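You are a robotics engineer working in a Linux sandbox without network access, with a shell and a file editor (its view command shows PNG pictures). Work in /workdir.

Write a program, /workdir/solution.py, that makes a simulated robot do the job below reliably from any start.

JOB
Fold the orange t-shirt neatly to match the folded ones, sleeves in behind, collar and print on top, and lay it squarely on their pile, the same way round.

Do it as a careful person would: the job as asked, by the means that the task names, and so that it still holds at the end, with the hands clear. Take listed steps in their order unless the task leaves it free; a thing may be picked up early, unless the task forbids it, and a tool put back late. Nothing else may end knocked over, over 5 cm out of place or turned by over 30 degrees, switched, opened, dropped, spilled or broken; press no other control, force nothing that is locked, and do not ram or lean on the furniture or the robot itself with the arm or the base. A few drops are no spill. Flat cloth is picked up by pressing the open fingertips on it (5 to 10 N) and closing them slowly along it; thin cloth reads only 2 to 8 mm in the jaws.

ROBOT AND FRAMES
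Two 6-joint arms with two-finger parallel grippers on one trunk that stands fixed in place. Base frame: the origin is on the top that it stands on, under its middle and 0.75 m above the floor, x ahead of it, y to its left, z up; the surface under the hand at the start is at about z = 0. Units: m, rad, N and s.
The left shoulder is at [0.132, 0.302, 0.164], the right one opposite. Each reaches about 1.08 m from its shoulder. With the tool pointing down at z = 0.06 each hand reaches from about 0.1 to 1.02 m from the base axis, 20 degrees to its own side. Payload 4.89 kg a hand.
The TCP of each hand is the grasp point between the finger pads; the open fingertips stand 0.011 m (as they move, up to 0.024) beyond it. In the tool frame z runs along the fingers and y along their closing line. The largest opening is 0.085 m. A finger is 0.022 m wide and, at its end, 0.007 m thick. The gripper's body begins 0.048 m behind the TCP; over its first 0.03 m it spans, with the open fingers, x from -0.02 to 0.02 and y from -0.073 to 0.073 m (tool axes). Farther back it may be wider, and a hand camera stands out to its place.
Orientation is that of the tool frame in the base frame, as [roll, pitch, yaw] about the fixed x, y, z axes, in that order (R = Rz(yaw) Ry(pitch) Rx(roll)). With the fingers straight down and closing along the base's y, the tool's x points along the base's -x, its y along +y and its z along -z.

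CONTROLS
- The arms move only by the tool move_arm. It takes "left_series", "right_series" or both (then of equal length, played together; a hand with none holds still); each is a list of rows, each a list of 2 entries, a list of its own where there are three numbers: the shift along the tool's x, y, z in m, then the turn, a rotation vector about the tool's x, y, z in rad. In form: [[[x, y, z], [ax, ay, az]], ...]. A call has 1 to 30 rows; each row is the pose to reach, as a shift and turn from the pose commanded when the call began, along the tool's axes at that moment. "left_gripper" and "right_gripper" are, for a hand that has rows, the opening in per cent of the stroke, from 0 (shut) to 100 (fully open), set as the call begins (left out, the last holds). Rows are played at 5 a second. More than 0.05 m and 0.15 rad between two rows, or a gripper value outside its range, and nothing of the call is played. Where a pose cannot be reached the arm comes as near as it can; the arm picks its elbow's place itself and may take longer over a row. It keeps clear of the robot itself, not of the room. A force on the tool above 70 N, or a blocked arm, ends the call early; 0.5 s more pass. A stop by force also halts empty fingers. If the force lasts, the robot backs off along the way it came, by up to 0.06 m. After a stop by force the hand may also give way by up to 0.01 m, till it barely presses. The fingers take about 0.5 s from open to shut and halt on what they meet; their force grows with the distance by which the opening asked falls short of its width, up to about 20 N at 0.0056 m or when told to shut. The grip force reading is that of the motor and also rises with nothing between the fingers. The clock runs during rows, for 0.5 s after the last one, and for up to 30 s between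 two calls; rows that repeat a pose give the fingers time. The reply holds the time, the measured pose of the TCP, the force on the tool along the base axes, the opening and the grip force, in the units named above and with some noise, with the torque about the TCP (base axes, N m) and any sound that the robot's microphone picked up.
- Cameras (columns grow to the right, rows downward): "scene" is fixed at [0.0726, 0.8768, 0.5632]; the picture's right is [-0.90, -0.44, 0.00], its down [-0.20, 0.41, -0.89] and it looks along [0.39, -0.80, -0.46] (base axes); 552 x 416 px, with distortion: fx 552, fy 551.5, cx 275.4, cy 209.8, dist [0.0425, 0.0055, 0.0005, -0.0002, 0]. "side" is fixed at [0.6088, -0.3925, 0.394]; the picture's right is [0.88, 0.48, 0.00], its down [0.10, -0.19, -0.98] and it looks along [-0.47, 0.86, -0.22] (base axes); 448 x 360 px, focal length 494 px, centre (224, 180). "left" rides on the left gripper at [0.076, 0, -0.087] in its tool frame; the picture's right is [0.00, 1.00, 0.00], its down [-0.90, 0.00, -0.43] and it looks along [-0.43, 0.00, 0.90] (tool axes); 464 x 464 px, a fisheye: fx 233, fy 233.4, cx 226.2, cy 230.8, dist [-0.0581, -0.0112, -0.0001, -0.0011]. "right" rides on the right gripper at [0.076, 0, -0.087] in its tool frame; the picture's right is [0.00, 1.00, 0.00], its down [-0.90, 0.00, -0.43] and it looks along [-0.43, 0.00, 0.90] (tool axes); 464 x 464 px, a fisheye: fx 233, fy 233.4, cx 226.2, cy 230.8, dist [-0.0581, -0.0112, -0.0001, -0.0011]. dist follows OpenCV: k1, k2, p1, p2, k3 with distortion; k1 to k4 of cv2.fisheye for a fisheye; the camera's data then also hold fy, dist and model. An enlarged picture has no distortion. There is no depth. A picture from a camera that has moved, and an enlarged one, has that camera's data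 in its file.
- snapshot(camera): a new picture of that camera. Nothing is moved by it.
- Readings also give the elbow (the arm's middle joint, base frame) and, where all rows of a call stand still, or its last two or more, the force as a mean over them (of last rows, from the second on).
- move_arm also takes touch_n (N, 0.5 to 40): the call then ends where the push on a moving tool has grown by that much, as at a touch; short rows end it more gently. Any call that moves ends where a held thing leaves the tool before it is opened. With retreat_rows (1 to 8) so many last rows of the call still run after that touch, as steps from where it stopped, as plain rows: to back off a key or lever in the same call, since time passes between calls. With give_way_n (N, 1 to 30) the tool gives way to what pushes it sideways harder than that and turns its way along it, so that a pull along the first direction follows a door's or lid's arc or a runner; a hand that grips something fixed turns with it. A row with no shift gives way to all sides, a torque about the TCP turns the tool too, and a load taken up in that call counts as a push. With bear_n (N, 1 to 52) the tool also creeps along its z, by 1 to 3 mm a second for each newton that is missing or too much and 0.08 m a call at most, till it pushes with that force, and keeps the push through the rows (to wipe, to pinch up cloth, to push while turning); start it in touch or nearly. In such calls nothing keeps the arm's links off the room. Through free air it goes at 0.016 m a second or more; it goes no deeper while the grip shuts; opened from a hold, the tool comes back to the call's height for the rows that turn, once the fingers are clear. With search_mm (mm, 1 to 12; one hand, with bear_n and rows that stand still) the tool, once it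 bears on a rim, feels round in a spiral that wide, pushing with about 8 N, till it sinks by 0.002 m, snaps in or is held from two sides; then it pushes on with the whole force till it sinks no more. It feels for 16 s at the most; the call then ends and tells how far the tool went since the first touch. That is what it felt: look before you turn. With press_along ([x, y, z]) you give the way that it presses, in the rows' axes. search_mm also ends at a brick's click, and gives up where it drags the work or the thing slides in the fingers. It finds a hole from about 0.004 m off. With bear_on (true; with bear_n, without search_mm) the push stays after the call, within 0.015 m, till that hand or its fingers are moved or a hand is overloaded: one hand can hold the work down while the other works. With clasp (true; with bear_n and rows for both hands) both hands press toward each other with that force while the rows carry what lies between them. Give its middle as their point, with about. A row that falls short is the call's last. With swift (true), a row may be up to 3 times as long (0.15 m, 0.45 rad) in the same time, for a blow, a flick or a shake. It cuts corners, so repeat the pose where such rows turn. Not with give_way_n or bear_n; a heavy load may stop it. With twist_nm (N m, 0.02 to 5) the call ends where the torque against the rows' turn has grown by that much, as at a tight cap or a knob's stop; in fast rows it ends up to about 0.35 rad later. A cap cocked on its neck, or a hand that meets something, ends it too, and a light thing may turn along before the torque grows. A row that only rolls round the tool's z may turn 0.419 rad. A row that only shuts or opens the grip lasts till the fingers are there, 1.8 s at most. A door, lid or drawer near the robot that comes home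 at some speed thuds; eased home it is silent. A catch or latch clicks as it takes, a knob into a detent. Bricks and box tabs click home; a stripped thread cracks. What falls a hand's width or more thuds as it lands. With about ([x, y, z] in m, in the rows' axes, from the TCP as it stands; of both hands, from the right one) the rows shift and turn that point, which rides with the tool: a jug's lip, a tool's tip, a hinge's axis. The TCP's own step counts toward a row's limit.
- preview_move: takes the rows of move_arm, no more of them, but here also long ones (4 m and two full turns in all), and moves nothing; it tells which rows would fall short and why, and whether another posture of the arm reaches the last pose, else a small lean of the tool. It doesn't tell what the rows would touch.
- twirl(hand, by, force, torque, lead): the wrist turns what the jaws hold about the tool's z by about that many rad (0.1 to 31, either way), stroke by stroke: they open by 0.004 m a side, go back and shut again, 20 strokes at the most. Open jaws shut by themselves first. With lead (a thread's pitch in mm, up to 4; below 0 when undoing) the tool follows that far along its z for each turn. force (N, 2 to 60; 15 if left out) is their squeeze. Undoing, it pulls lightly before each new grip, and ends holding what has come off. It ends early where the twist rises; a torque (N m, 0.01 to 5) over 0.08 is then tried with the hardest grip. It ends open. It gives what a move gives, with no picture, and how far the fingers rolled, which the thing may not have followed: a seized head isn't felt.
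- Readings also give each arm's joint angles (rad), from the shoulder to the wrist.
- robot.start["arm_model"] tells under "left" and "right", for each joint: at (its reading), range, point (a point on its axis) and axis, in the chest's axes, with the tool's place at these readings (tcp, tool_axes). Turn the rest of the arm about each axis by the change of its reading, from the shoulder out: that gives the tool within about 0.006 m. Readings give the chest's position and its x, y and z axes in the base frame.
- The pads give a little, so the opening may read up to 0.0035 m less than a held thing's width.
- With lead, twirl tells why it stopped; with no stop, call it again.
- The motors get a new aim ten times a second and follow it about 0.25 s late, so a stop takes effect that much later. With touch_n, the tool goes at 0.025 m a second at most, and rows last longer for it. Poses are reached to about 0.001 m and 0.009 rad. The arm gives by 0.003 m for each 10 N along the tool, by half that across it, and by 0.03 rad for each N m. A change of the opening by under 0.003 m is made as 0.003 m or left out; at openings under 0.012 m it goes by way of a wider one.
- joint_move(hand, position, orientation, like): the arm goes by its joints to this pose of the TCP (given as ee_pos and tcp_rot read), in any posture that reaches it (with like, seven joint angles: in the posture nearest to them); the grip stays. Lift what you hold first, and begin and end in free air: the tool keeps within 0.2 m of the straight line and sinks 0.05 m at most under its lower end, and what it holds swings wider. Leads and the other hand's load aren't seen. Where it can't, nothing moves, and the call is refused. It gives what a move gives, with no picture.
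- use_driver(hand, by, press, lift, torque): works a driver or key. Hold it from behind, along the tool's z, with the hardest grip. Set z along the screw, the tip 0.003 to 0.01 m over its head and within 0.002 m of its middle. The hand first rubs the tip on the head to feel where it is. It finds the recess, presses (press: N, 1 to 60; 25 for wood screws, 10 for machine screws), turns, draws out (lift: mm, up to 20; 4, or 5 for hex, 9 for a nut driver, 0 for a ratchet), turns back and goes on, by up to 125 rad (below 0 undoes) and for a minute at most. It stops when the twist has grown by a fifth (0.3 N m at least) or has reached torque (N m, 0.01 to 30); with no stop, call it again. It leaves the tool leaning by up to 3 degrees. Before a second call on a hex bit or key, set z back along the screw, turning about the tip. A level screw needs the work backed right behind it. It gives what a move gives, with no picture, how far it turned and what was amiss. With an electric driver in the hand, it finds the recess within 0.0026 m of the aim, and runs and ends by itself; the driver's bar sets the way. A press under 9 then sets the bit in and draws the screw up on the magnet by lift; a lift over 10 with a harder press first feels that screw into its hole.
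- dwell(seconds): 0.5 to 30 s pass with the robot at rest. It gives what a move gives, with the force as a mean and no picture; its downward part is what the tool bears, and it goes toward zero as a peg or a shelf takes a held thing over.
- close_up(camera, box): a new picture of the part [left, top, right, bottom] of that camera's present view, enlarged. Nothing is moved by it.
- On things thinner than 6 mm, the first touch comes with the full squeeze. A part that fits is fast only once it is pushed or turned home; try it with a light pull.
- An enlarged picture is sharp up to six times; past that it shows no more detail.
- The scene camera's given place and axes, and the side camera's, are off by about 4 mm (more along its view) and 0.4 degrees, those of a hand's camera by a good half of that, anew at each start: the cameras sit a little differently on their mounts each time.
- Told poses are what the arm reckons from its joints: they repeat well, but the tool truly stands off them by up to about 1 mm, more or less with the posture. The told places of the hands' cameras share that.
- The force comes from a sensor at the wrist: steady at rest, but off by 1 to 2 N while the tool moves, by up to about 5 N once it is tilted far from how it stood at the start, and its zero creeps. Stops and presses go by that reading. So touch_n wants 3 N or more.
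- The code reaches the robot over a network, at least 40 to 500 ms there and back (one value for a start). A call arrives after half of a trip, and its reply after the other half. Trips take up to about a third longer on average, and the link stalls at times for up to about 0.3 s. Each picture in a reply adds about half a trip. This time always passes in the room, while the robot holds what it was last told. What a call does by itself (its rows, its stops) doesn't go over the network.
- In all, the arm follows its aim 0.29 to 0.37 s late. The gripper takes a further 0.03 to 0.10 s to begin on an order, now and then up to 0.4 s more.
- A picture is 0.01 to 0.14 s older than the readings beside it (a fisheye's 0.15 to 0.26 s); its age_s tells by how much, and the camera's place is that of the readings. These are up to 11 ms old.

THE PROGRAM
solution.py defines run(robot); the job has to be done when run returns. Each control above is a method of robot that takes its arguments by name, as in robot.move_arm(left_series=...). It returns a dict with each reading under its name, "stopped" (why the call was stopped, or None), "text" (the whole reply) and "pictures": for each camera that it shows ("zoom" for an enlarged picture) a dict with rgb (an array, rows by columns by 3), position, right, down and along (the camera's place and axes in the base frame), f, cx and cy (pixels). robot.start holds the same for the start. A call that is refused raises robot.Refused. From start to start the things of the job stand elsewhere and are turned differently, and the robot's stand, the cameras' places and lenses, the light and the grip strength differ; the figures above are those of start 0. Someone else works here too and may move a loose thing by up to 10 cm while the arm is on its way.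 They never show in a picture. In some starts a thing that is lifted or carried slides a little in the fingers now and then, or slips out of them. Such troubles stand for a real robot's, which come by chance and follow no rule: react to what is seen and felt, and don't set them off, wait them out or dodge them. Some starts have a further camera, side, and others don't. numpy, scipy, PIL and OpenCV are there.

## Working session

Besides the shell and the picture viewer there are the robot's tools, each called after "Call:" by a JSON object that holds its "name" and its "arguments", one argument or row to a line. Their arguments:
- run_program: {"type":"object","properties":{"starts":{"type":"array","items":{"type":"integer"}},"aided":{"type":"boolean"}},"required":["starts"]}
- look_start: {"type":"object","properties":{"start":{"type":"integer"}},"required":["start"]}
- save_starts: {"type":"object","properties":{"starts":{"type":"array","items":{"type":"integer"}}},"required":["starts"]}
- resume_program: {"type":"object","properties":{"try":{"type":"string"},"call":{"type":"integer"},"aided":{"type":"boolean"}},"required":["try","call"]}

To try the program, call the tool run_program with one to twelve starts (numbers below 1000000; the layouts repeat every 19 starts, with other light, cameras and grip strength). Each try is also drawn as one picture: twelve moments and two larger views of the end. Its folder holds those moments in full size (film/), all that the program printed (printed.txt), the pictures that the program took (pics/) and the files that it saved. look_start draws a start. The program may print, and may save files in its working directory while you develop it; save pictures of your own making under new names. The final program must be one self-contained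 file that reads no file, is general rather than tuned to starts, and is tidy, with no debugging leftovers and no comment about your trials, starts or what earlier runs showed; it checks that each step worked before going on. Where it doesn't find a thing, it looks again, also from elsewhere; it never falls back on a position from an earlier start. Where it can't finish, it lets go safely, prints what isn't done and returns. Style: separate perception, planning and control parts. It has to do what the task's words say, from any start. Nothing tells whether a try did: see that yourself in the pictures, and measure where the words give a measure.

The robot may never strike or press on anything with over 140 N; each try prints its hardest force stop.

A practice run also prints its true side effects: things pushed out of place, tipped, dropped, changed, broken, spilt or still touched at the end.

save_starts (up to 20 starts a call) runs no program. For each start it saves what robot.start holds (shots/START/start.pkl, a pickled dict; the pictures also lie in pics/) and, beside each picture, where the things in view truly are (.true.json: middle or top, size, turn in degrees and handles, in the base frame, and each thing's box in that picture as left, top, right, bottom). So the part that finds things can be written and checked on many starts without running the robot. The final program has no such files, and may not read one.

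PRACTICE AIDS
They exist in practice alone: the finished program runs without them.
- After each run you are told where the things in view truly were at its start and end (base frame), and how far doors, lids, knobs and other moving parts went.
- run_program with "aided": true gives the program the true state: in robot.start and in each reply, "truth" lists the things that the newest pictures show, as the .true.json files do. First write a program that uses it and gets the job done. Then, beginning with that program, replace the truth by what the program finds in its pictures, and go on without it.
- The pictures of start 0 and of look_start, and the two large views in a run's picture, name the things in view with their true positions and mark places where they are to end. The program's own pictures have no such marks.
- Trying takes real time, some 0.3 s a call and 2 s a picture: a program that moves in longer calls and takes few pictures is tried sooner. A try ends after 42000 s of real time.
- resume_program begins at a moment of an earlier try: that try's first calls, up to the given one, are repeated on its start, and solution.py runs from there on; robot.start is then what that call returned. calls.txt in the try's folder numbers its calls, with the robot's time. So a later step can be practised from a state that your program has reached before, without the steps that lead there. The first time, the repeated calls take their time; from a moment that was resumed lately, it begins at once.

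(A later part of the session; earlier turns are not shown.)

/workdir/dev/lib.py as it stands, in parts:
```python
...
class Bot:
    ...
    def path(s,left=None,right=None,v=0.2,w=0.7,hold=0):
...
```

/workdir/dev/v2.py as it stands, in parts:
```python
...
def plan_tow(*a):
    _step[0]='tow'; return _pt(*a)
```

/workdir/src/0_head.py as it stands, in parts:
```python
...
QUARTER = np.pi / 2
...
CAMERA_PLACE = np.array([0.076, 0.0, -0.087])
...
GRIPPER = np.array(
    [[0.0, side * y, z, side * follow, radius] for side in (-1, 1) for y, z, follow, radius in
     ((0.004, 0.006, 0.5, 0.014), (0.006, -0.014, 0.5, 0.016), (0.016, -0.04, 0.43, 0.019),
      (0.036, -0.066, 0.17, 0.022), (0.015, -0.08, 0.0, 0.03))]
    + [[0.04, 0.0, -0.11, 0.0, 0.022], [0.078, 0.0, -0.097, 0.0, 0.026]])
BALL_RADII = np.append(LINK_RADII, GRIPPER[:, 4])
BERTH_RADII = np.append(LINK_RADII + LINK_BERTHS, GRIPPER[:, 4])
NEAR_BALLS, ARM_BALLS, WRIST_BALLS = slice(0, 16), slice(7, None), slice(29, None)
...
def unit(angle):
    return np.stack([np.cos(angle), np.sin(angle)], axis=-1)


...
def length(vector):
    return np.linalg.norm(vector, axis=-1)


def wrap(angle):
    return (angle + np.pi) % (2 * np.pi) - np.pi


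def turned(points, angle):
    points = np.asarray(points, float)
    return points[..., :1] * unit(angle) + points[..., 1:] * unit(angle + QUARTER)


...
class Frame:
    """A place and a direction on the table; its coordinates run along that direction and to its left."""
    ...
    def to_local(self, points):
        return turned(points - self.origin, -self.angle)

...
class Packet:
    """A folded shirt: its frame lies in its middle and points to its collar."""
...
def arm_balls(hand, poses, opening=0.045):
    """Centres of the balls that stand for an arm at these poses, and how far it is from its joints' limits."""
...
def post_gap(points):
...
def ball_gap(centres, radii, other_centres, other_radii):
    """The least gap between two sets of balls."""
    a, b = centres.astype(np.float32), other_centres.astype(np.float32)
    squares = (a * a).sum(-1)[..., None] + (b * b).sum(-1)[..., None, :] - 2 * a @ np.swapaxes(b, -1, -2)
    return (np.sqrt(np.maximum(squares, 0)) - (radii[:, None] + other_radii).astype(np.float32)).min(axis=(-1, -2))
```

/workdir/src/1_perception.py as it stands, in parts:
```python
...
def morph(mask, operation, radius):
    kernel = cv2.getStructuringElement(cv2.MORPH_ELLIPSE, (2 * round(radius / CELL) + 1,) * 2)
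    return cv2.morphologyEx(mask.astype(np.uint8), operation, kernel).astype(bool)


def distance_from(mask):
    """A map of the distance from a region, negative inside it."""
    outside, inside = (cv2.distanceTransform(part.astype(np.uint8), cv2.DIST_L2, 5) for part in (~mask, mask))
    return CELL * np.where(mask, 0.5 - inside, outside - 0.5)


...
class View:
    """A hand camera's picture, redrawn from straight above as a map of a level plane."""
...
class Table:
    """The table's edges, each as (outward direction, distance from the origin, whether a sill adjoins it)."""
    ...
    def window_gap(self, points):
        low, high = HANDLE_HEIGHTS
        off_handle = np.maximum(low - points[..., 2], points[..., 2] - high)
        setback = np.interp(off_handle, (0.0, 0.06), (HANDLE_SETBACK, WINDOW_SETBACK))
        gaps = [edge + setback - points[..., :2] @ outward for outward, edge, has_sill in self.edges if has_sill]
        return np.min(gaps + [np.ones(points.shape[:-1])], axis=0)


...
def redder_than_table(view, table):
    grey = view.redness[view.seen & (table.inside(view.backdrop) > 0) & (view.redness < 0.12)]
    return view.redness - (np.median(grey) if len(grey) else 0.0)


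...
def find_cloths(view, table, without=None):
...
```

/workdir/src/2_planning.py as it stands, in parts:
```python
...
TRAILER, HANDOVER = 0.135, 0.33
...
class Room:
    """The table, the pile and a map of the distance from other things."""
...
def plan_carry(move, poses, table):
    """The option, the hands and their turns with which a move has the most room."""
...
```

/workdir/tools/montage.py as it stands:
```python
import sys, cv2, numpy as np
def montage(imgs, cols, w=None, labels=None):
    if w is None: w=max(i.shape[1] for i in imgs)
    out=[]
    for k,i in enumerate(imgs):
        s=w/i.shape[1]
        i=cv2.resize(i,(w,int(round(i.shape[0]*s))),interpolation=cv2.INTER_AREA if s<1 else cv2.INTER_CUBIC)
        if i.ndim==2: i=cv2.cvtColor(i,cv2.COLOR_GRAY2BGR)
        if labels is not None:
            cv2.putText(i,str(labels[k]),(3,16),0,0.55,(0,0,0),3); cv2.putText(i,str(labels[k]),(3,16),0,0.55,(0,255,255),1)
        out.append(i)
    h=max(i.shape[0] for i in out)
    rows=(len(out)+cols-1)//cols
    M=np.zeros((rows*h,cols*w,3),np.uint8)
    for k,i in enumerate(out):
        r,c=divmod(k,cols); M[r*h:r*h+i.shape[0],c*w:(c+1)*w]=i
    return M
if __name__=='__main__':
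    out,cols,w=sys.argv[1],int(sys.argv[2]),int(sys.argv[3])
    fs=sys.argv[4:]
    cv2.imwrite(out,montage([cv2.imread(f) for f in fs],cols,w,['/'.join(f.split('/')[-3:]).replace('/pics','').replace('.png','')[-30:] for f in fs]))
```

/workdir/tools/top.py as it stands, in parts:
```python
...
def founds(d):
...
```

```bash
cd /workdir; ls /tmp/src_018 /tmp/src_020; for v in 018 020; do echo == $v; grep -A9 "^def plan_hem_lift" /tmp/src_$v/2_planning.py; grep -A9 "^def with_leaving" /tmp/src_$v/2_planning.py; grep -n "RELEASE_OPENING" /tmp/src_$v/3_control.py; done; grep -A12 "STEP plan_hem_lift" runs/022_start221/log.txt | head -14 | cut -c1-220;  grep -A14 "STEP plan_hem_lift" runs/020_start88/log.txt | cut -c1-220; grep -A12 "STEP plan_hem_lift" runs/018_start65/log.txt | cut -c1-220; export OMP_NUM_THREADS=1; python tools/top.py 400 3 5 runs/022_start{174,221,224} runs/020_start88 >/dev/null; python - <<'EOF'
import sys,cv2; sys.path.insert(0,'/workdir/tools')
from montage import montage
ims=[cv2.resize(cv2.imread('/workdir/runs/%s/v05.png'%d),(480,480),interpolation=cv2.INTER_CUBIC) for d in ('022_start174','022_start221','022_start224','022_start152','022_start197','020_start88','020_start91','018_start65')]
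cv2.imwrite('/workdir/viz/b.png',montage(ims,4,480))
EOF
```

```text
/tmp/src_018:
0_head.py
1_perception.py
2_planning.py
3_control.py

/tmp/src_020:
0_head.py
1_perception.py
2_planning.py
3_control.py
== 018
def plan_hem_lift(hem, lane):
    """Lift the shirt by the ends of its hem till it hangs free, and lay it down along the lane."""
    frame, half = Frame(hem.mean(0), heading(hem[1] - hem[0]) + QUARTER), length(hem[1] - hem[0]) / 2
    left, right = frame.to_base(grid((0.008,), (half - 0.018, 0.018 - half)))
    way = ((0.3, 0.42), (0.38, 0.54), (0.425, 0.5), (0.408, 0.44), (0.048, 0.06), (0.008, 0.032))
    return Move([pair_tracks(left, right, lane, [(along, 0.0, z, HEM_HALF - 0.018) for along, z in way], 0.0)], 0.04)


def fold_track(first, last, yaw, rise, landing, rows):
    """An arc from one place to another on which the wrist comes to lead the fingers."""
def with_leaving(track):
    """A track with two more poses that draw the opened fingers forward and up out of the cloth."""
    last = track[-1]
    forward = unit(heading(last - track[-2]))
    out = last + (*(0.02 * forward), 0.04, 0, 0, 0)
    return np.vstack([track, out, lifted(out, out[2] + 0.06) * (1, 1, 1, 1, 0.5, 0.5)])


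def plan_carry(move, poses, table):
    """The option, the hands and their turns with which a move has the most room."""
== 020
def plan_hem_lift(hem, lane):
    """Lift the shirt by the ends of its hem till it hangs free, and lay it down along the lane."""
    frame, half = Frame(hem.mean(0), heading(hem[1] - hem[0]) + QUARTER), length(hem[1] - hem[0]) / 2
    left, right = frame.to_base(grid((0.008,), (half - 0.018, 0.018 - half)))
    way = ((0.3, 0.42), (0.37, 0.57), (0.43, 0.56), (0.408, 0.44), (0.048, 0.06), (0.008, 0.032))
    return Move([pair_tracks(left, right, lane, [(along, 0.0, z, HEM_HALF - 0.018) for along, z in way], 0.0)], 0.04)


def fold_track(first, last, yaw, rise, landing, rows):
    """An arc from one place to another on which the wrist comes to lead the fingers."""
def with_leaving(track):
    """A track with two more poses that draw the opened fingers forward and up out of the cloth."""
    last = track[-1]
    forward = unit(heading(last - track[-2]))
    out = last + (*(0.02 * forward), 0.04, 0, 0, 0)
    return np.vstack([track, out, lifted(out, out[2] + 0.06) * (1, 1, 1, 1, 0.5, 0.5)])


def carries_of(tracks, table):
    """Every way to share these tracks among the hands and to turn the hands on them."""
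5:EMPTY, PINCH_FORCE, TAUT_FORCE, RELEASE_OPENING = 0.0008, 6.0, 3.0, 0.022
155:        self.hold(paths, max(move.opening - 0.018, RELEASE_OPENING))
STEP plan_hem_lift after #31 t=85
CARRY cost 1.7 gap 0.019 cpu 0.7 l [0.507, 0.318] yaw -68 lean [0.0, 0.0] r [0.27, 0.221] yaw 112 lean [0.0, 0.0]
  #32 t=90.0 (10s) n=13 left_gripper=47.1 l [0.507, 0.318, 0.116] o=0.0403 F=[0.2, 0.1, 0.1] r [0.27, 0.222, 0.116] o=0.0396 F=[0.2, 0.0, -0.2] 
  #34 t=91.9 (15s) n=3 left_gripper=47.1 l [0.507, 0.318, 0.025] o=0.0407 F=[0.1, -0.2, 5.8] r [0.27, 0.222, 0.025] o=0.0400 F=[0.3, 0.2, 1.0] 
  #35 t=93.0 (34s) n=1 bear_n=6.0 r [0.27, 0.222, 0.024] o=0.0400 F=[-0.2, -0.5, 3.8] 
  #36 t=94.8 (54s) n=1 left_gripper=0.0 l [0.507, 0.318, 0.026] o=0.0040 F=[-1.2, 0.7, 4.2] r [0.27, 0.222, 0.026] o=0.0036 F=[1.3, 1.1, 2.1] 
  #37 t=101.7 (207s) n=30 l [0.547, 0.265, 0.186] o=0.0040 F=[-2.2, -1.3, -0.2] r [0.326, 0.107, 0.187] o=0.0036 F=[2.2, 1.8, -0.3] 
  #38 t=103.8 (67s) n=6 l [0.455, 0.396, 0.032] o=0.0040 F=[-1.5, -1.7, 0.4] r [0.235, 0.238, 0.032] o=0.0036 F=[2.5, 1.9, 0.0] 
  #39 t=105.1 (41s) n=1 left_gripper=35.3 l [0.456, 0.396, 0.032] o=0.0299 F=[0.9, 0.7, 0.1] r [0.233, 0.238, 0.03] o=0.0302 F=[0.0, 0.2, -0.5] 
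  #40 t=106.5 (28s) n=3 l [0.444, 0.412, 0.132] o=0.0299 F=[0.4, 1.2, 0.4] r [0.221, 0.254, 0.13] o=0.0302 F=[0.0, 0.1, -1.1] 
  view right [0.4, 0.22, 0.38, 2.19, -0.03, 0.03] cpu 0.1
  #41 t=109.5 (7s) n=10 left_gripper=58.8 l [0.455, 0.491, 0.419] o=0.0500 F=[0.2, 0.1, 0.2] r [0.402, 0.224, 0.373] o=0.0504 F=[0.0, 0.1, -0.2] 
FOUND v05 #42 c=[0.456, 0.152] area=0.134 span=0.510 unseen=0.00 white=0
--
STEP plan_hem_lift after #31 t=87
CARRY cost 1.2 gap 0.023 cpu 0.7 l [0.546, 0.248] yaw -77 lean [0.0, 0.0] r [0.293, 0.188] yaw 103 lean [0.0, 0.0]
  #32 t=93.5 (20s) n=22 left_gripper=47.1 l [0.549, 0.248, 0.116] o=0.0408 F=[-0.2, 0.3, 0.6] r [0.293, 0.188, 0.116] o=0.0401 F=[0.7, -0.2, -0.6] 
  #34 t=95.4 (41s) n=3 left_gripper=47.1 l [0.55, 0.248, 0.025] o=0.0408 F=[-0.9, -0.2, 3.6] r [0.293, 0.188, 0.025] o=0.0401 F=[-0.8, -0.9, 4.3] 
  #35 t=97.2 (159s) n=1 left_gripper=0.0 l [0.549, 0.248, 0.026] o=0.0048 F=[-2.0, -1.1, 2.6] r [0.294, 0.188, 0.027] o=0.0041 F=[1.8, 0.1, 2.8] 
  #36 t=102.1 (329s) n=20 l [0.691, -0.031, 0.561] o=0.0048 F=[-3.6, -0.8, 0.3] r [0.445, -0.146, 0.56] o=0.0041 F=[3.3, 1.1, -0.2] 
AT hem
TRUTH c [0.583, -0.102, 0.344] own [[0.445, -0.145, 0.543], [0.696, -0.028, 0.537], [0.721, 0.01, 0.225], [0.436, -0.191, 0.207]] neck [0.589, -0.118, 0.156] open 0.14 top 0.554
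  #39 t=107.2 (250s) n=18 l [0.518, 0.354, 0.032] o=0.0048 F=[-2.6, -2.2, 0.5] r [0.27, 0.238, 0.033] o=0.0041 F=[2.3, 0.7, 0.1] 
  #40 t=108.5 (61s) n=1 left_gripper=25.9 l [0.519, 0.353, 0.032] o=0.0216 F=[-0.4, -0.7, 0.3] r [0.268, 0.238, 0.032] o=0.0221 F=[-0.1, -0.3, 0.2] 
  #41 t=110.0 (50s) n=3 l [0.51, 0.372, 0.132] o=0.0216 F=[-0.8, -0.2, -0.3] r [0.259, 0.256, 0.131] o=0.0221 F=[0.2, -0.8, -0.5] 
  view right [0.43, 0.18, 0.39, 2.0, -0.06, -0.01] cpu 0.1
  #42 t=112.9 (9s) n=10 left_gripper=58.8 l [0.554, 0.421, 0.42] o=0.0497 F=[-0.4, -0.5, -0.3] r [0.43, 0.176, 0.39] o=0.0499 F=[0.3, 0.4, 0.0] 
FOUND v05 #43 c=[0.481, 0.114] area=0.137 span=0.508 unseen=0.00 white=0
TRUTH c [0.486, 0.102, 0.005] own [[0.275, 0.244, 0.004], [0.525, 0.369, 0.002], [0.684, 0.11, 0.001], [0.357, -0.102, 0.006]] neck [0.565, -0.076, 0.002] open 0.91 top 0.041
STEP plan_hem_lift after #30 t=64
CARRY cost 0.4 gap 0.030 cpu 0.4 r [0.547, -0.045] yaw 36 lean [0.0, 0.0] l [0.393, 0.171] yaw 36 lean [0.0, 0.0]
  #31 t=68.1 (10s) n=13 left_gripper=47.1 l [0.393, 0.172, 0.117] o=0.0400 F=[0.2, 0.4, 0.1] r [0.544, -0.044, 0.115] o=0.0403 F=[0.3, -0.2, 0.6] 
  #33 t=69.8 (16s) n=3 left_gripper=47.1 l [0.393, 0.172, 0.025] o=0.0400 F=[-0.6, 0.5, 1.0] r [0.544, -0.043, 0.025] o=0.0403 F=[-1.6, 0.3, 3.3] 
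  #34 t=70.8 (29s) n=1 bear_n=6.0 l [0.393, 0.172, 0.024] o=0.0400 F=[-1.5, -0.1, 4.5] r [0.544, -0.043, 0.024] o=0.0407 F=[-2.4, -0.4, 6.2] 
  #35 t=72.5 (52s) n=1 left_gripper=0.0 l [0.393, 0.171, 0.026] o=0.0040 F=[1.3, -1.4, 2.4] r [0.544, -0.043, 0.027] o=0.0036 F=[0.3, 0.9, 5.2] 
  #36 t=79.2 (183s) n=30 l [0.306, 0.098, 0.187] o=0.0040 F=[3.2, -2.4, 0.1] r [0.499, -0.096, 0.185] o=0.0040 F=[-3.4, 2.5, 0.3] 
  #37 t=81.2 (44s) n=6 l [0.42, 0.211, 0.032] o=0.0040 F=[2.9, -2.4, -0.3] r [0.61, 0.018, 0.03] o=0.0040 F=[-2.5, 2.0, 0.9] 
  #38 t=82.3 (23s) n=1 left_gripper=40.0 l [0.42, 0.213, 0.031] o=0.0338 F=[0.5, 0.0, 0.0] r [0.612, 0.018, 0.03] o=0.0338 F=[0.0, 0.0, 0.5] 
  #39 t=83.7 (14s) n=3 l [0.434, 0.227, 0.131] o=0.0338 F=[0.2, 0.1, -0.5] r [0.627, 0.03, 0.131] o=0.0338 F=[0.0, 0.1, -0.2] 
  view left [0.44, 0.05, 0.36, 0.79, 0.04, 0.06] cpu 0.1
  #40 t=87.1 (6s) n=13 left_gripper=58.8 l [0.438, 0.051, 0.36] o=0.0500 F=[0.2, 0.6, 0.1] r [0.393, -0.236, 0.418] o=0.0500 F=[0.0, -0.5, 0.1] 
FOUND v05 #41 c=[0.375, -0.027] area=0.136 span=0.501 unseen=0.00 white=0
```

View /workdir/viz/b.png

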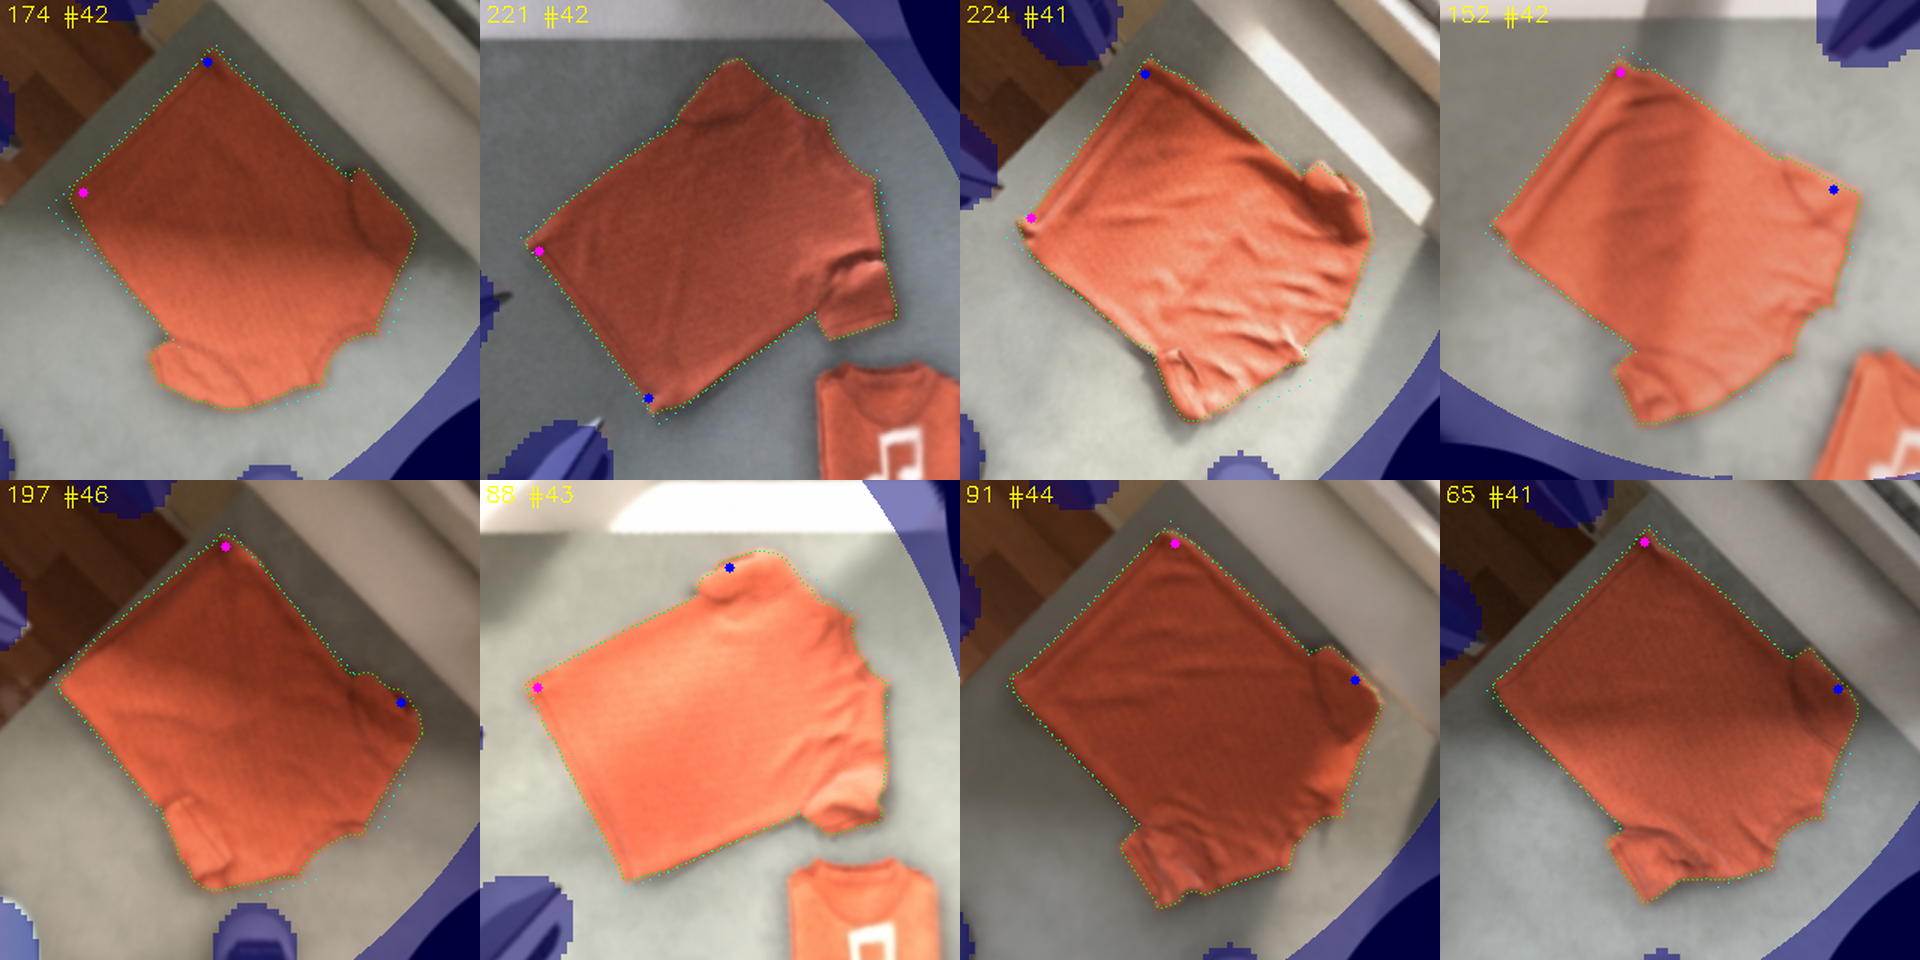

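```bash
cd /workdir; export OMP_NUM_THREADS=1 OPENBLAS_NUM_THREADS=1; cat > dev/base.py <<'EOF'
import sys,pickle,re,time,glob,os
sys.path.insert(0,'/workdir/tools')
for _f in sorted(glob.glob('/workdir/src/[0-3]_*.py')): exec(open(_f).read())
from montage import montage
np.set_printoptions(precision=3,suppress=True,linewidth=170)
def load(d):
    e,o,a,sz,cl,lo,la=pickle.load(open('/workdir/runs/%s/room.pkl'%d,'rb')); return Room(Table(e),Packet(Frame(o,a),sz),cl.astype(np.float32)),Frame(lo,la)
RUN={}
for _d in sorted(glob.glob('/workdir/runs/0*_start*/room.pkl')):
    _d=_d.split('/')[-2]
    if _d[:3]>='018': RUN[int(_d.split('start')[1])%19]=_d
def room_of(i):
    e,o,a,sz,cl,hc=pickle.load(open('/workdir/dev/rooms.pkl','rb'))[i]; return Room(Table(e),Packet(Frame(o,a),sz),distance_from(cl))
poses={'left':np.array([0.36,0.36,0.42,0,0,0]),'right':np.array([0.3,0.04,0.42,0,0,0])}
def why(c,table,lim=0.018):
    B={h:arm_balls(h,p) for h,p in c.paths.items()}; out=[]
    for h,(b,sl) in B.items():
        arm=b[:,ARM_BALLS]; R=BALL_RADII[ARM_BALLS]
        for n,g in (('post',post_gap(arm)-BERTH_RADII[ARM_BALLS]),('win',table.window_gap(arm)-R),('slack',sl[:,None]),('own',ball_gap(b[:,WRIST_BALLS],BERTH_RADII[WRIST_BALLS]+0.007,b[:,NEAR_BALLS],BERTH_RADII[NEAR_BALLS])[:,None])):
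            k,j=np.unravel_index(g.argmin(),g.shape)
            if g.min()<lim: out.append('%s %s %.3f k%d/%d b%d'%(h[0],n,g.min(),k,len(g),j+7))
    if len(B)==2:
        d=length(B['left'][0][:,:,None]-B['right'][0][:,None])-BERTH_RADII[:,None]-BERTH_RADII
        if d.min()<lim: out.append('apart %.3f k%d b%d b%d'%(d.min(),*np.unravel_index(d.argmin(),d.shape)))
    return out
def packets(d):
    return [(lambda v:Packet(Frame(np.array(v[0]),np.radians(v[1])),np.array(v[2])))(eval(l[7:])) for l in open('/workdir/runs/%s/log.txt'%d) if l.startswith('PACKET (')]
def truths(d):
    return [dict(c=np.array(eval(m[1])),own=np.array(eval(m[2])),neck=np.array(eval(m[3])),top=float(m[5])) for m in re.finditer(r'TRUTH c (\[.*?\]) own (\[\[.*?\]\]) neck (\[.*?\]) open (\S+) top (\S+)',open('/workdir/runs/%s/log.txt'%d).read())]
EOF
cat > dev/t17.py <<'EOF'
exec(open('/workdir/dev/base.py').read())
for s,k in ((179,-2),(174,-2),(156,-2),(152,-3),(153,-3),(181,-3),(226,-2),(197,-3)):
    d='022_start%d'%s; room,lane=load(d); pk=packets(d)[k]; pile=room.pile.frame
    c=plan_carry(plan_tow(pk,room),poses,room.table); h,p=next(iter(c.paths.items())); p=p[1:-2]
    a=pk.frame.angle+np.pi; A=[a]
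    for u,v in zip(p,p[1:]):
        for _ in range(5): a+=((v-u)[:2]/5)@unit(a+QUARTER)/TRAILER
        A.append(a)
    L=pile.to_local(p[:,:2]); T=truths(d)[-1]
    print(s,h,'final true centre',pile.to_local(T['c'][:2]),'neck',pile.to_local(T['neck'][:2]),'hem mid',pile.to_local(T['own'][:2,:2].mean(0)),'top',T['top'],'lean at pinch',turned(p[0,4:],-pk.frame.angle))
    for i in range(len(p)-13,len(p),2): print('   hand',L[i],'z %.3f'%p[i,2],'yaw err %.0f'%np.degrees(wrap(2*(p[i,3]+QUARTER-pile.angle))/2),'trailer %.0f'%np.degrees(wrap(A[i]+np.pi-pile.angle)),'lean',turned(p[i,4:],-pile.angle))
EOF
python dev/t17.py
```

```text
179 right final true centre [-0.008  0.017] neck [0.097 0.029] hem mid [0.078 0.036] top 0.094 lean at pinch [-0.   0.5]
   hand [-0.085  0.   ] z 0.085 yaw err 0 trailer 3 lean [-0.  -0.2]
   hand [ 0.186 -0.07 ] z 0.053 yaw err 47 trailer 47 lean [-0.289  0.129]
   hand [ 0.142 -0.029] z 0.108 yaw err 22 trailer 22 lean [-0.037  0.093]
   hand [0.097 0.008] z 0.117 yaw err 2 trailer 3 lean [0. 0.]
   hand [0.037 0.006] z 0.120 yaw err 1 trailer 3 lean [0. 0.]
   hand [-0.024  0.002] z 0.109 yaw err 1 trailer 3 lean [ 0.002 -0.1  ]
   hand [-0.085  0.   ] z 0.085 yaw err 0 trailer 3 lean [-0.  -0.2]
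174 right final true centre [-0.005  0.016] neck [ 0.101 -0.013] hem mid [0.076 0.035] top 0.087 lean at pinch [-0.   0.1]
   hand [-0.084  0.   ] z 0.085 yaw err 0 trailer 1 lean [ 0.1 -0.4]
   hand [ 0.196 -0.056] z 0.053 yaw err 37 trailer 37 lean [0. 0.]
   hand [ 0.149 -0.018] z 0.107 yaw err 14 trailer 14 lean [0. 0.]
   hand [0.096 0.001] z 0.117 yaw err 3 trailer 3 lean [0. 0.]
   hand [0.036 0.002] z 0.120 yaw err 1 trailer 2 lean [ 0.102 -0.098]
   hand [-0.024  0.001] z 0.109 yaw err 0 trailer 2 lean [ 0.103 -0.299]
   hand [-0.084  0.   ] z 0.085 yaw err 0 trailer 1 lean [ 0.1 -0.4]
156 right final true centre [-0.001  0.019] neck [0.097 0.013] hem mid [0.104 0.021] top 0.087 lean at pinch [0. 0.]
   hand [-0.085 -0.   ] z 0.085 yaw err 0 trailer 0 lean [ 0.  -0.4]
   hand [ 0.192 -0.051] z 0.053 yaw err 27 trailer 27 lean [0. 0.]
   hand [ 0.149 -0.011] z 0.106 yaw err 6 trailer 6 lean [0. 0.]
   hand [0.093 0.   ] z 0.117 yaw err 0 trailer 0 lean [0. 0.]
   hand [0.033 0.001] z 0.120 yaw err 0 trailer 0 lean [ 0.1 -0.2]
   hand [-0.026  0.   ] z 0.109 yaw err 0 trailer 0 lean [ 0.001 -0.4  ]
   hand [-0.085 -0.   ] z 0.085 yaw err 0 trailer 0 lean [ 0.  -0.4]
152 left final true centre [ 0.005 -0.003] neck [ 0.114 -0.004] hem mid [ 0.076 -0.015] top 0.08 lean at pinch [0. 0.]
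   hand [ 0.261 -0.047] z 0.045 yaw err 67 trailer 66 lean [0. 0.]
   hand [ 0.202 -0.05 ] z 0.064 yaw err 46 trailer 46 lean [0. 0.]
   hand [ 0.146 -0.034] z 0.113 yaw err 26 trailer 26 lean [0. 0.]
   hand [ 0.09  -0.013] z 0.117 yaw err 10 trailer 10 lean [0. 0.]
   hand [ 0.035 -0.001] z 0.120 yaw err 3 trailer 3 lean [0. 0.]
   hand [-0.024 -0.004] z 0.109 yaw err 2 trailer 3 lean [0. 0.]
   hand [-0.084 -0.   ] z 0.085 yaw err 0 trailer 0 lean [0. 0.]
153 right final true centre [-0.007 -0.008] neck [ 0.096 -0.03 ] hem mid [0.087 0.014] top 0.079 lean at pinch [0. 0.]
   hand [ 0.268 -0.034] z 0.045 yaw err 25 trailer 25 lean [-0.175  0.139]
   hand [ 0.21  -0.021] z 0.063 yaw err 12 trailer 12 lean [0. 0.]
   hand [ 0.154 -0.004] z 0.112 yaw err 2 trailer 2 lean [0. 0.]
   hand [ 0.094 -0.001] z 0.117 yaw err 0 trailer 0 lean [0. 0.]
   hand [0.035 0.   ] z 0.120 yaw err -0 trailer -0 lean [-0.  -0.1]
   hand [-0.025  0.   ] z 0.109 yaw err -0 trailer -0 lean [-0.  -0.1]
   hand [-0.084  0.   ] z 0.085 yaw err 0 trailer -0 lean [-0.  -0.1]
181 right final true centre [-0.004  0.005] neck [ 0.094 -0.   ] hem mid [0.093 0.016] top 0.077 lean at pinch [0. 0.]
   hand [ 0.267 -0.041] z 0.045 yaw err 39 trailer 38 lean [-0.39   0.329]
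   hand [ 0.208 -0.031] z 0.064 yaw err 22 trailer 22 lean [-0.168  0.147]
   hand [ 0.153 -0.011] z 0.113 yaw err 8 trailer 8 lean [0. 0.]
   hand [ 0.094 -0.002] z 0.117 yaw err 2 trailer 2 lean [0. 0.]
   hand [ 0.035 -0.001] z 0.120 yaw err 1 trailer 1 lean [0. 0.]
   hand [-0.024 -0.001] z 0.109 yaw err 1 trailer 1 lean [ 0.001 -0.1  ]
   hand [-0.083  0.   ] z 0.085 yaw err 0 trailer 0 lean [-0.  -0.2]
226 right final true centre [-0.001  0.011] neck [0.101 0.019] hem mid [0.077 0.029] top 0.089 lean at pinch [0. 0.]
   hand [ 0.27  -0.036] z 0.045 yaw err 27 trailer 27 lean [-0.091  0.178]
   hand [ 0.211 -0.024] z 0.062 yaw err 14 trailer 13 lean [0. 0.]
   hand [ 0.155 -0.004] z 0.111 yaw err 2 trailer 2 lean [0. 0.]
   hand [ 0.096 -0.001] z 0.117 yaw err 0 trailer 0 lean [0. 0.]
   hand [ 0.036 -0.   ] z 0.120 yaw err -0 trailer -0 lean [-0.  -0.1]
   hand [-0.024  0.   ] z 0.109 yaw err -0 trailer -0 lean [-0.001 -0.2  ]
   hand [-0.084 -0.   ] z 0.085 yaw err 0 trailer -0 lean [-0.  -0.1]
197 right final true centre [-0.015  0.003] neck [0.083 0.016] hem mid [0.056 0.015] top 0.089 lean at pinch [0. 0.]
   hand [ 0.269 -0.059] z 0.045 yaw err 20 trailer 19 lean [0. 0.]
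   hand [ 0.209 -0.046] z 0.058 yaw err 8 trailer 8 lean [0. 0.]
   hand [ 0.152 -0.026] z 0.108 yaw err -1 trailer -2 lean [0. 0.]
   hand [ 0.093 -0.008] z 0.117 yaw err -7 trailer -8 lean [0. 0.]
   hand [0.035 0.007] z 0.120 yaw err -9 trailer -10 lean [-0.033 -0.197]
   hand [-0.025  0.013] z 0.109 yaw err -7 trailer -8 lean [-0.026 -0.198]
   hand [-0.085  0.   ] z 0.085 yaw err 0 trailer -1 lean [-0.  -0.1]
```

```bash
cd /workdir; export OMP_NUM_THREADS=1 OPENBLAS_NUM_THREADS=1; cat >> dev/base.py <<'EOF'
import json, top as _top
def picture(png):
    j=json.load(open(png[:-4]+'.json')); j['rgb']=cv2.imread(png)[:,:,::-1]; return j
FAR=[np.full((len(BALL_RADII),3),9.0)]*2
def view_of(png,level):
    j=picture(png); v=View(j,FAR,level)
    R=np.array([j['right'],j['down'],j['along']]).T@np.array([(0,1,0),(-0.903,0,-0.43),(-0.43,0,0.903)]); tcp=np.array(j['position'])-R@CAMERA_PLACE
    g=np.zeros((len(BALL_RADII),3))+9; g[-len(GRIPPER):]=tcp+(GRIPPER[:,:3]+0.05*np.outer(GRIPPER[:,3],(0,1,0)))@R.T
    return View(j,[g,FAR[0]],level)
def cloth_of(d,f,level,without=True):
    room,lane=load(d); v=view_of(f['png'],level); cs=find_cloths(v,room.table,room.pile if without else None)
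    return (min(cs,key=lambda c:length(c.centre-f['c'])) if cs else None),v,room,lane
EOF
cat > dev/t18.py <<'EOF'
exec(open('/workdir/dev/base.py').read())
for d in sorted(glob.glob('/workdir/runs/0[12][028]_start*')):
    if d.split('/')[-1][:3] not in('018','020','022') or not os.path.exists(d+'/room.pkl'): continue
    F=_top.founds(d); o=[]
    for f in F:
        if f['v'] in(2,5):
            c,v,room,lane=cloth_of(d.split('/')[-1],f,0.03 if f['v']==2 else 0.004,False)
            if c is None: continue
            m=morph(c.mask,cv2.MORPH_ERODE,0.006)&v.seen; rt=redder_than_table(v,room.table)
            o.append('v%d a%.3f old %d'%(f['v'],c.area,len(c.white))+' '+str([int((m&(rt<t)).sum()) for t in(0.04,0.06,0.08)])+' '+str([int((m&(v.rgb[...,2]>t*v.rgb[...,0])).sum()) for t in(0.7,0.8)]))
    print(d.split('/')[-1],*o)
EOF
python dev/t18.py
```

```text
018_start57 v2 a0.037 old 2083 [653, 937, 1194] [1467, 911] v5 a0.139 old 0 [0, 0, 0] [0, 0]
018_start58 v2 a0.036 old 1697 [329, 493, 655] [543, 228] v5 a0.143 old 28 [0, 1, 139] [438, 0]
018_start60 v2 a0.038 old 1642 [100, 254, 408] [380, 0] v5 a0.083 old 298 [109, 132, 154] [156, 94]
018_start62 v2 a0.037 old 979 [344, 493, 673] [1305, 773]
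018_start63 v2 a0.038 old 1703 [178, 324, 489] [1178, 578] v5 a0.139 old 0 [0, 0, 0] [0, 0]
018_start64 v2 a0.037 old 1838 [385, 587, 835] [1472, 924] v5 a0.140 old 0 [0, 0, 0] [0, 0]
018_start65 v2 a0.037 old 835 [494, 677, 856] [1050, 582] v5 a0.136 old 0 [0, 0, 0] [0, 0]
018_start69 v2 a0.038 old 1733 [171, 297, 450] [499, 113]
018_start70 v2 a0.037 old 1684 [1392, 1575, 1719] [1875, 1610] v5 a0.139 old 3 [0, 2, 6] [50, 0]
018_start72 v2 a0.038 old 1303 [532, 731, 913] [934, 499] v5 a0.139 old 0 [0, 0, 0] [0, 0]
018_start73 v2 a0.037 old 1655 [1347, 1557, 1699] [1965, 1699] v5 a0.137 old 0 [0, 0, 0] [97, 0]
018_start74 v2 a0.037 old 2502 [2066, 2272, 2641] [2955, 2173] v5 a0.132 old 146 [49, 107, 178] [242, 57]
020_start105 v2 a0.038 old 2016 [721, 972, 1173] [1246, 754] v5 a0.132 old 0 [0, 0, 0] [0, 0]
020_start112 v2 a0.038 old 1022 [678, 895, 1115] [1132, 629] v5 a0.140 old 0 [0, 0, 0] [0, 0]
020_start118 v2 a0.037 old 958 [667, 870, 1032] [1264, 874] v5 a0.140 old 0 [0, 0, 0] [0, 0]
020_start120 v2 a0.038 old 1686 [397, 538, 699] [778, 379] v5 a0.138 old 0 [0, 0, 0] [0, 0]
020_start121 v2 a0.038 old 1611 [493, 669, 825] [1457, 890] v5 a0.135 old 0 [0, 0, 0] [0, 0]
020_start127 v2 a0.037 old 1331 [1070, 1246, 1392] [1468, 1083] v5 a0.134 old 166 [0, 0, 39] [35, 0]
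020_start84 v2 a0.037 old 1601 [1367, 1509, 1644] [1677, 1350] v5 a0.135 old 0 [0, 0, 0] [0, 0]
020_start85 v2 a0.037 old 985 [622, 814, 1003] [1113, 688] v5 a0.137 old 0 [0, 0, 0] [0, 0]
020_start88 v2 a0.037 old 1920 [1713, 1847, 1957] [1969, 1728] v5 a0.137 old 0 [0, 0, 0] [0, 0]
020_start91 v2 a0.038 old 1512 [1216, 1395, 1532] [1440, 1025] v5 a0.142 old 0 [0, 0, 0] [0, 0]
020_start95 v2 a0.038 old 1850 [283, 417, 638] [712, 281] v5 a0.134 old 0 [0, 0, 0] [0, 0]
020_start98 v2 a0.037 old 1579 [0, 1414, 1656] [2159, 1910] v5 a0.141 old 176 [0, 67, 351] [1249, 68]
022_start152 v2 a0.037 old 1582 [1175, 1460, 1656] [1852, 1453] v5 a0.137 old 0 [0, 0, 0] [0, 0]
022_start153 v2 a0.037 old 725 [441, 559, 700] [833, 437] v5 a0.141 old 0 [0, 0, 0] [0, 0]
022_start156 v2 a0.038 old 835 [371, 496, 631] [1081, 594] v5 a0.137 old 0 [0, 0, 0] [0, 0]
022_start174 v2 a0.037 old 1529 [233, 354, 512] [921, 417] v5 a0.131 old 0 [0, 0, 0] [0, 0]
022_start179 v2 a0.038 old 1126 [242, 395, 598] [1460, 845] v5 a0.136 old 0 [0, 0, 0] [0, 0]
022_start181 v2 a0.036 old 1825 [900, 1091, 1254] [1087, 674] v5 a0.133 old 181 [73, 139, 191] [171, 2]
022_start197 v2 a0.038 old 979 [689, 867, 1063] [805, 450] v5 a0.131 old 0 [0, 0, 0] [0, 0]
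022_start203 v2 a0.039 old 1804 [222, 368, 563] [703, 207] v5 a0.142 old 0 [0, 0, 0] [0, 0]
022_start206 v2 a0.038 old 1797 [272, 415, 612] [1208, 631] v5 a0.138 old 0 [0, 0, 0] [0, 0]
022_start221 v2 a0.036 old 1636 [149, 289, 470] [1359, 769] v5 a0.134 old 0 [0, 0, 0] [0, 0]
022_start224 v2 a0.038 old 1745 [1370, 1588, 1824] [1727, 1300] v5 a0.129 old 364 [0, 9, 45] [177, 5]
022_start226 v2 a0.036 old 2252 [1156, 1407, 1582] [1797, 1459] v5 a0.135 old 3 [0, 0, 0] [0, 0]
```

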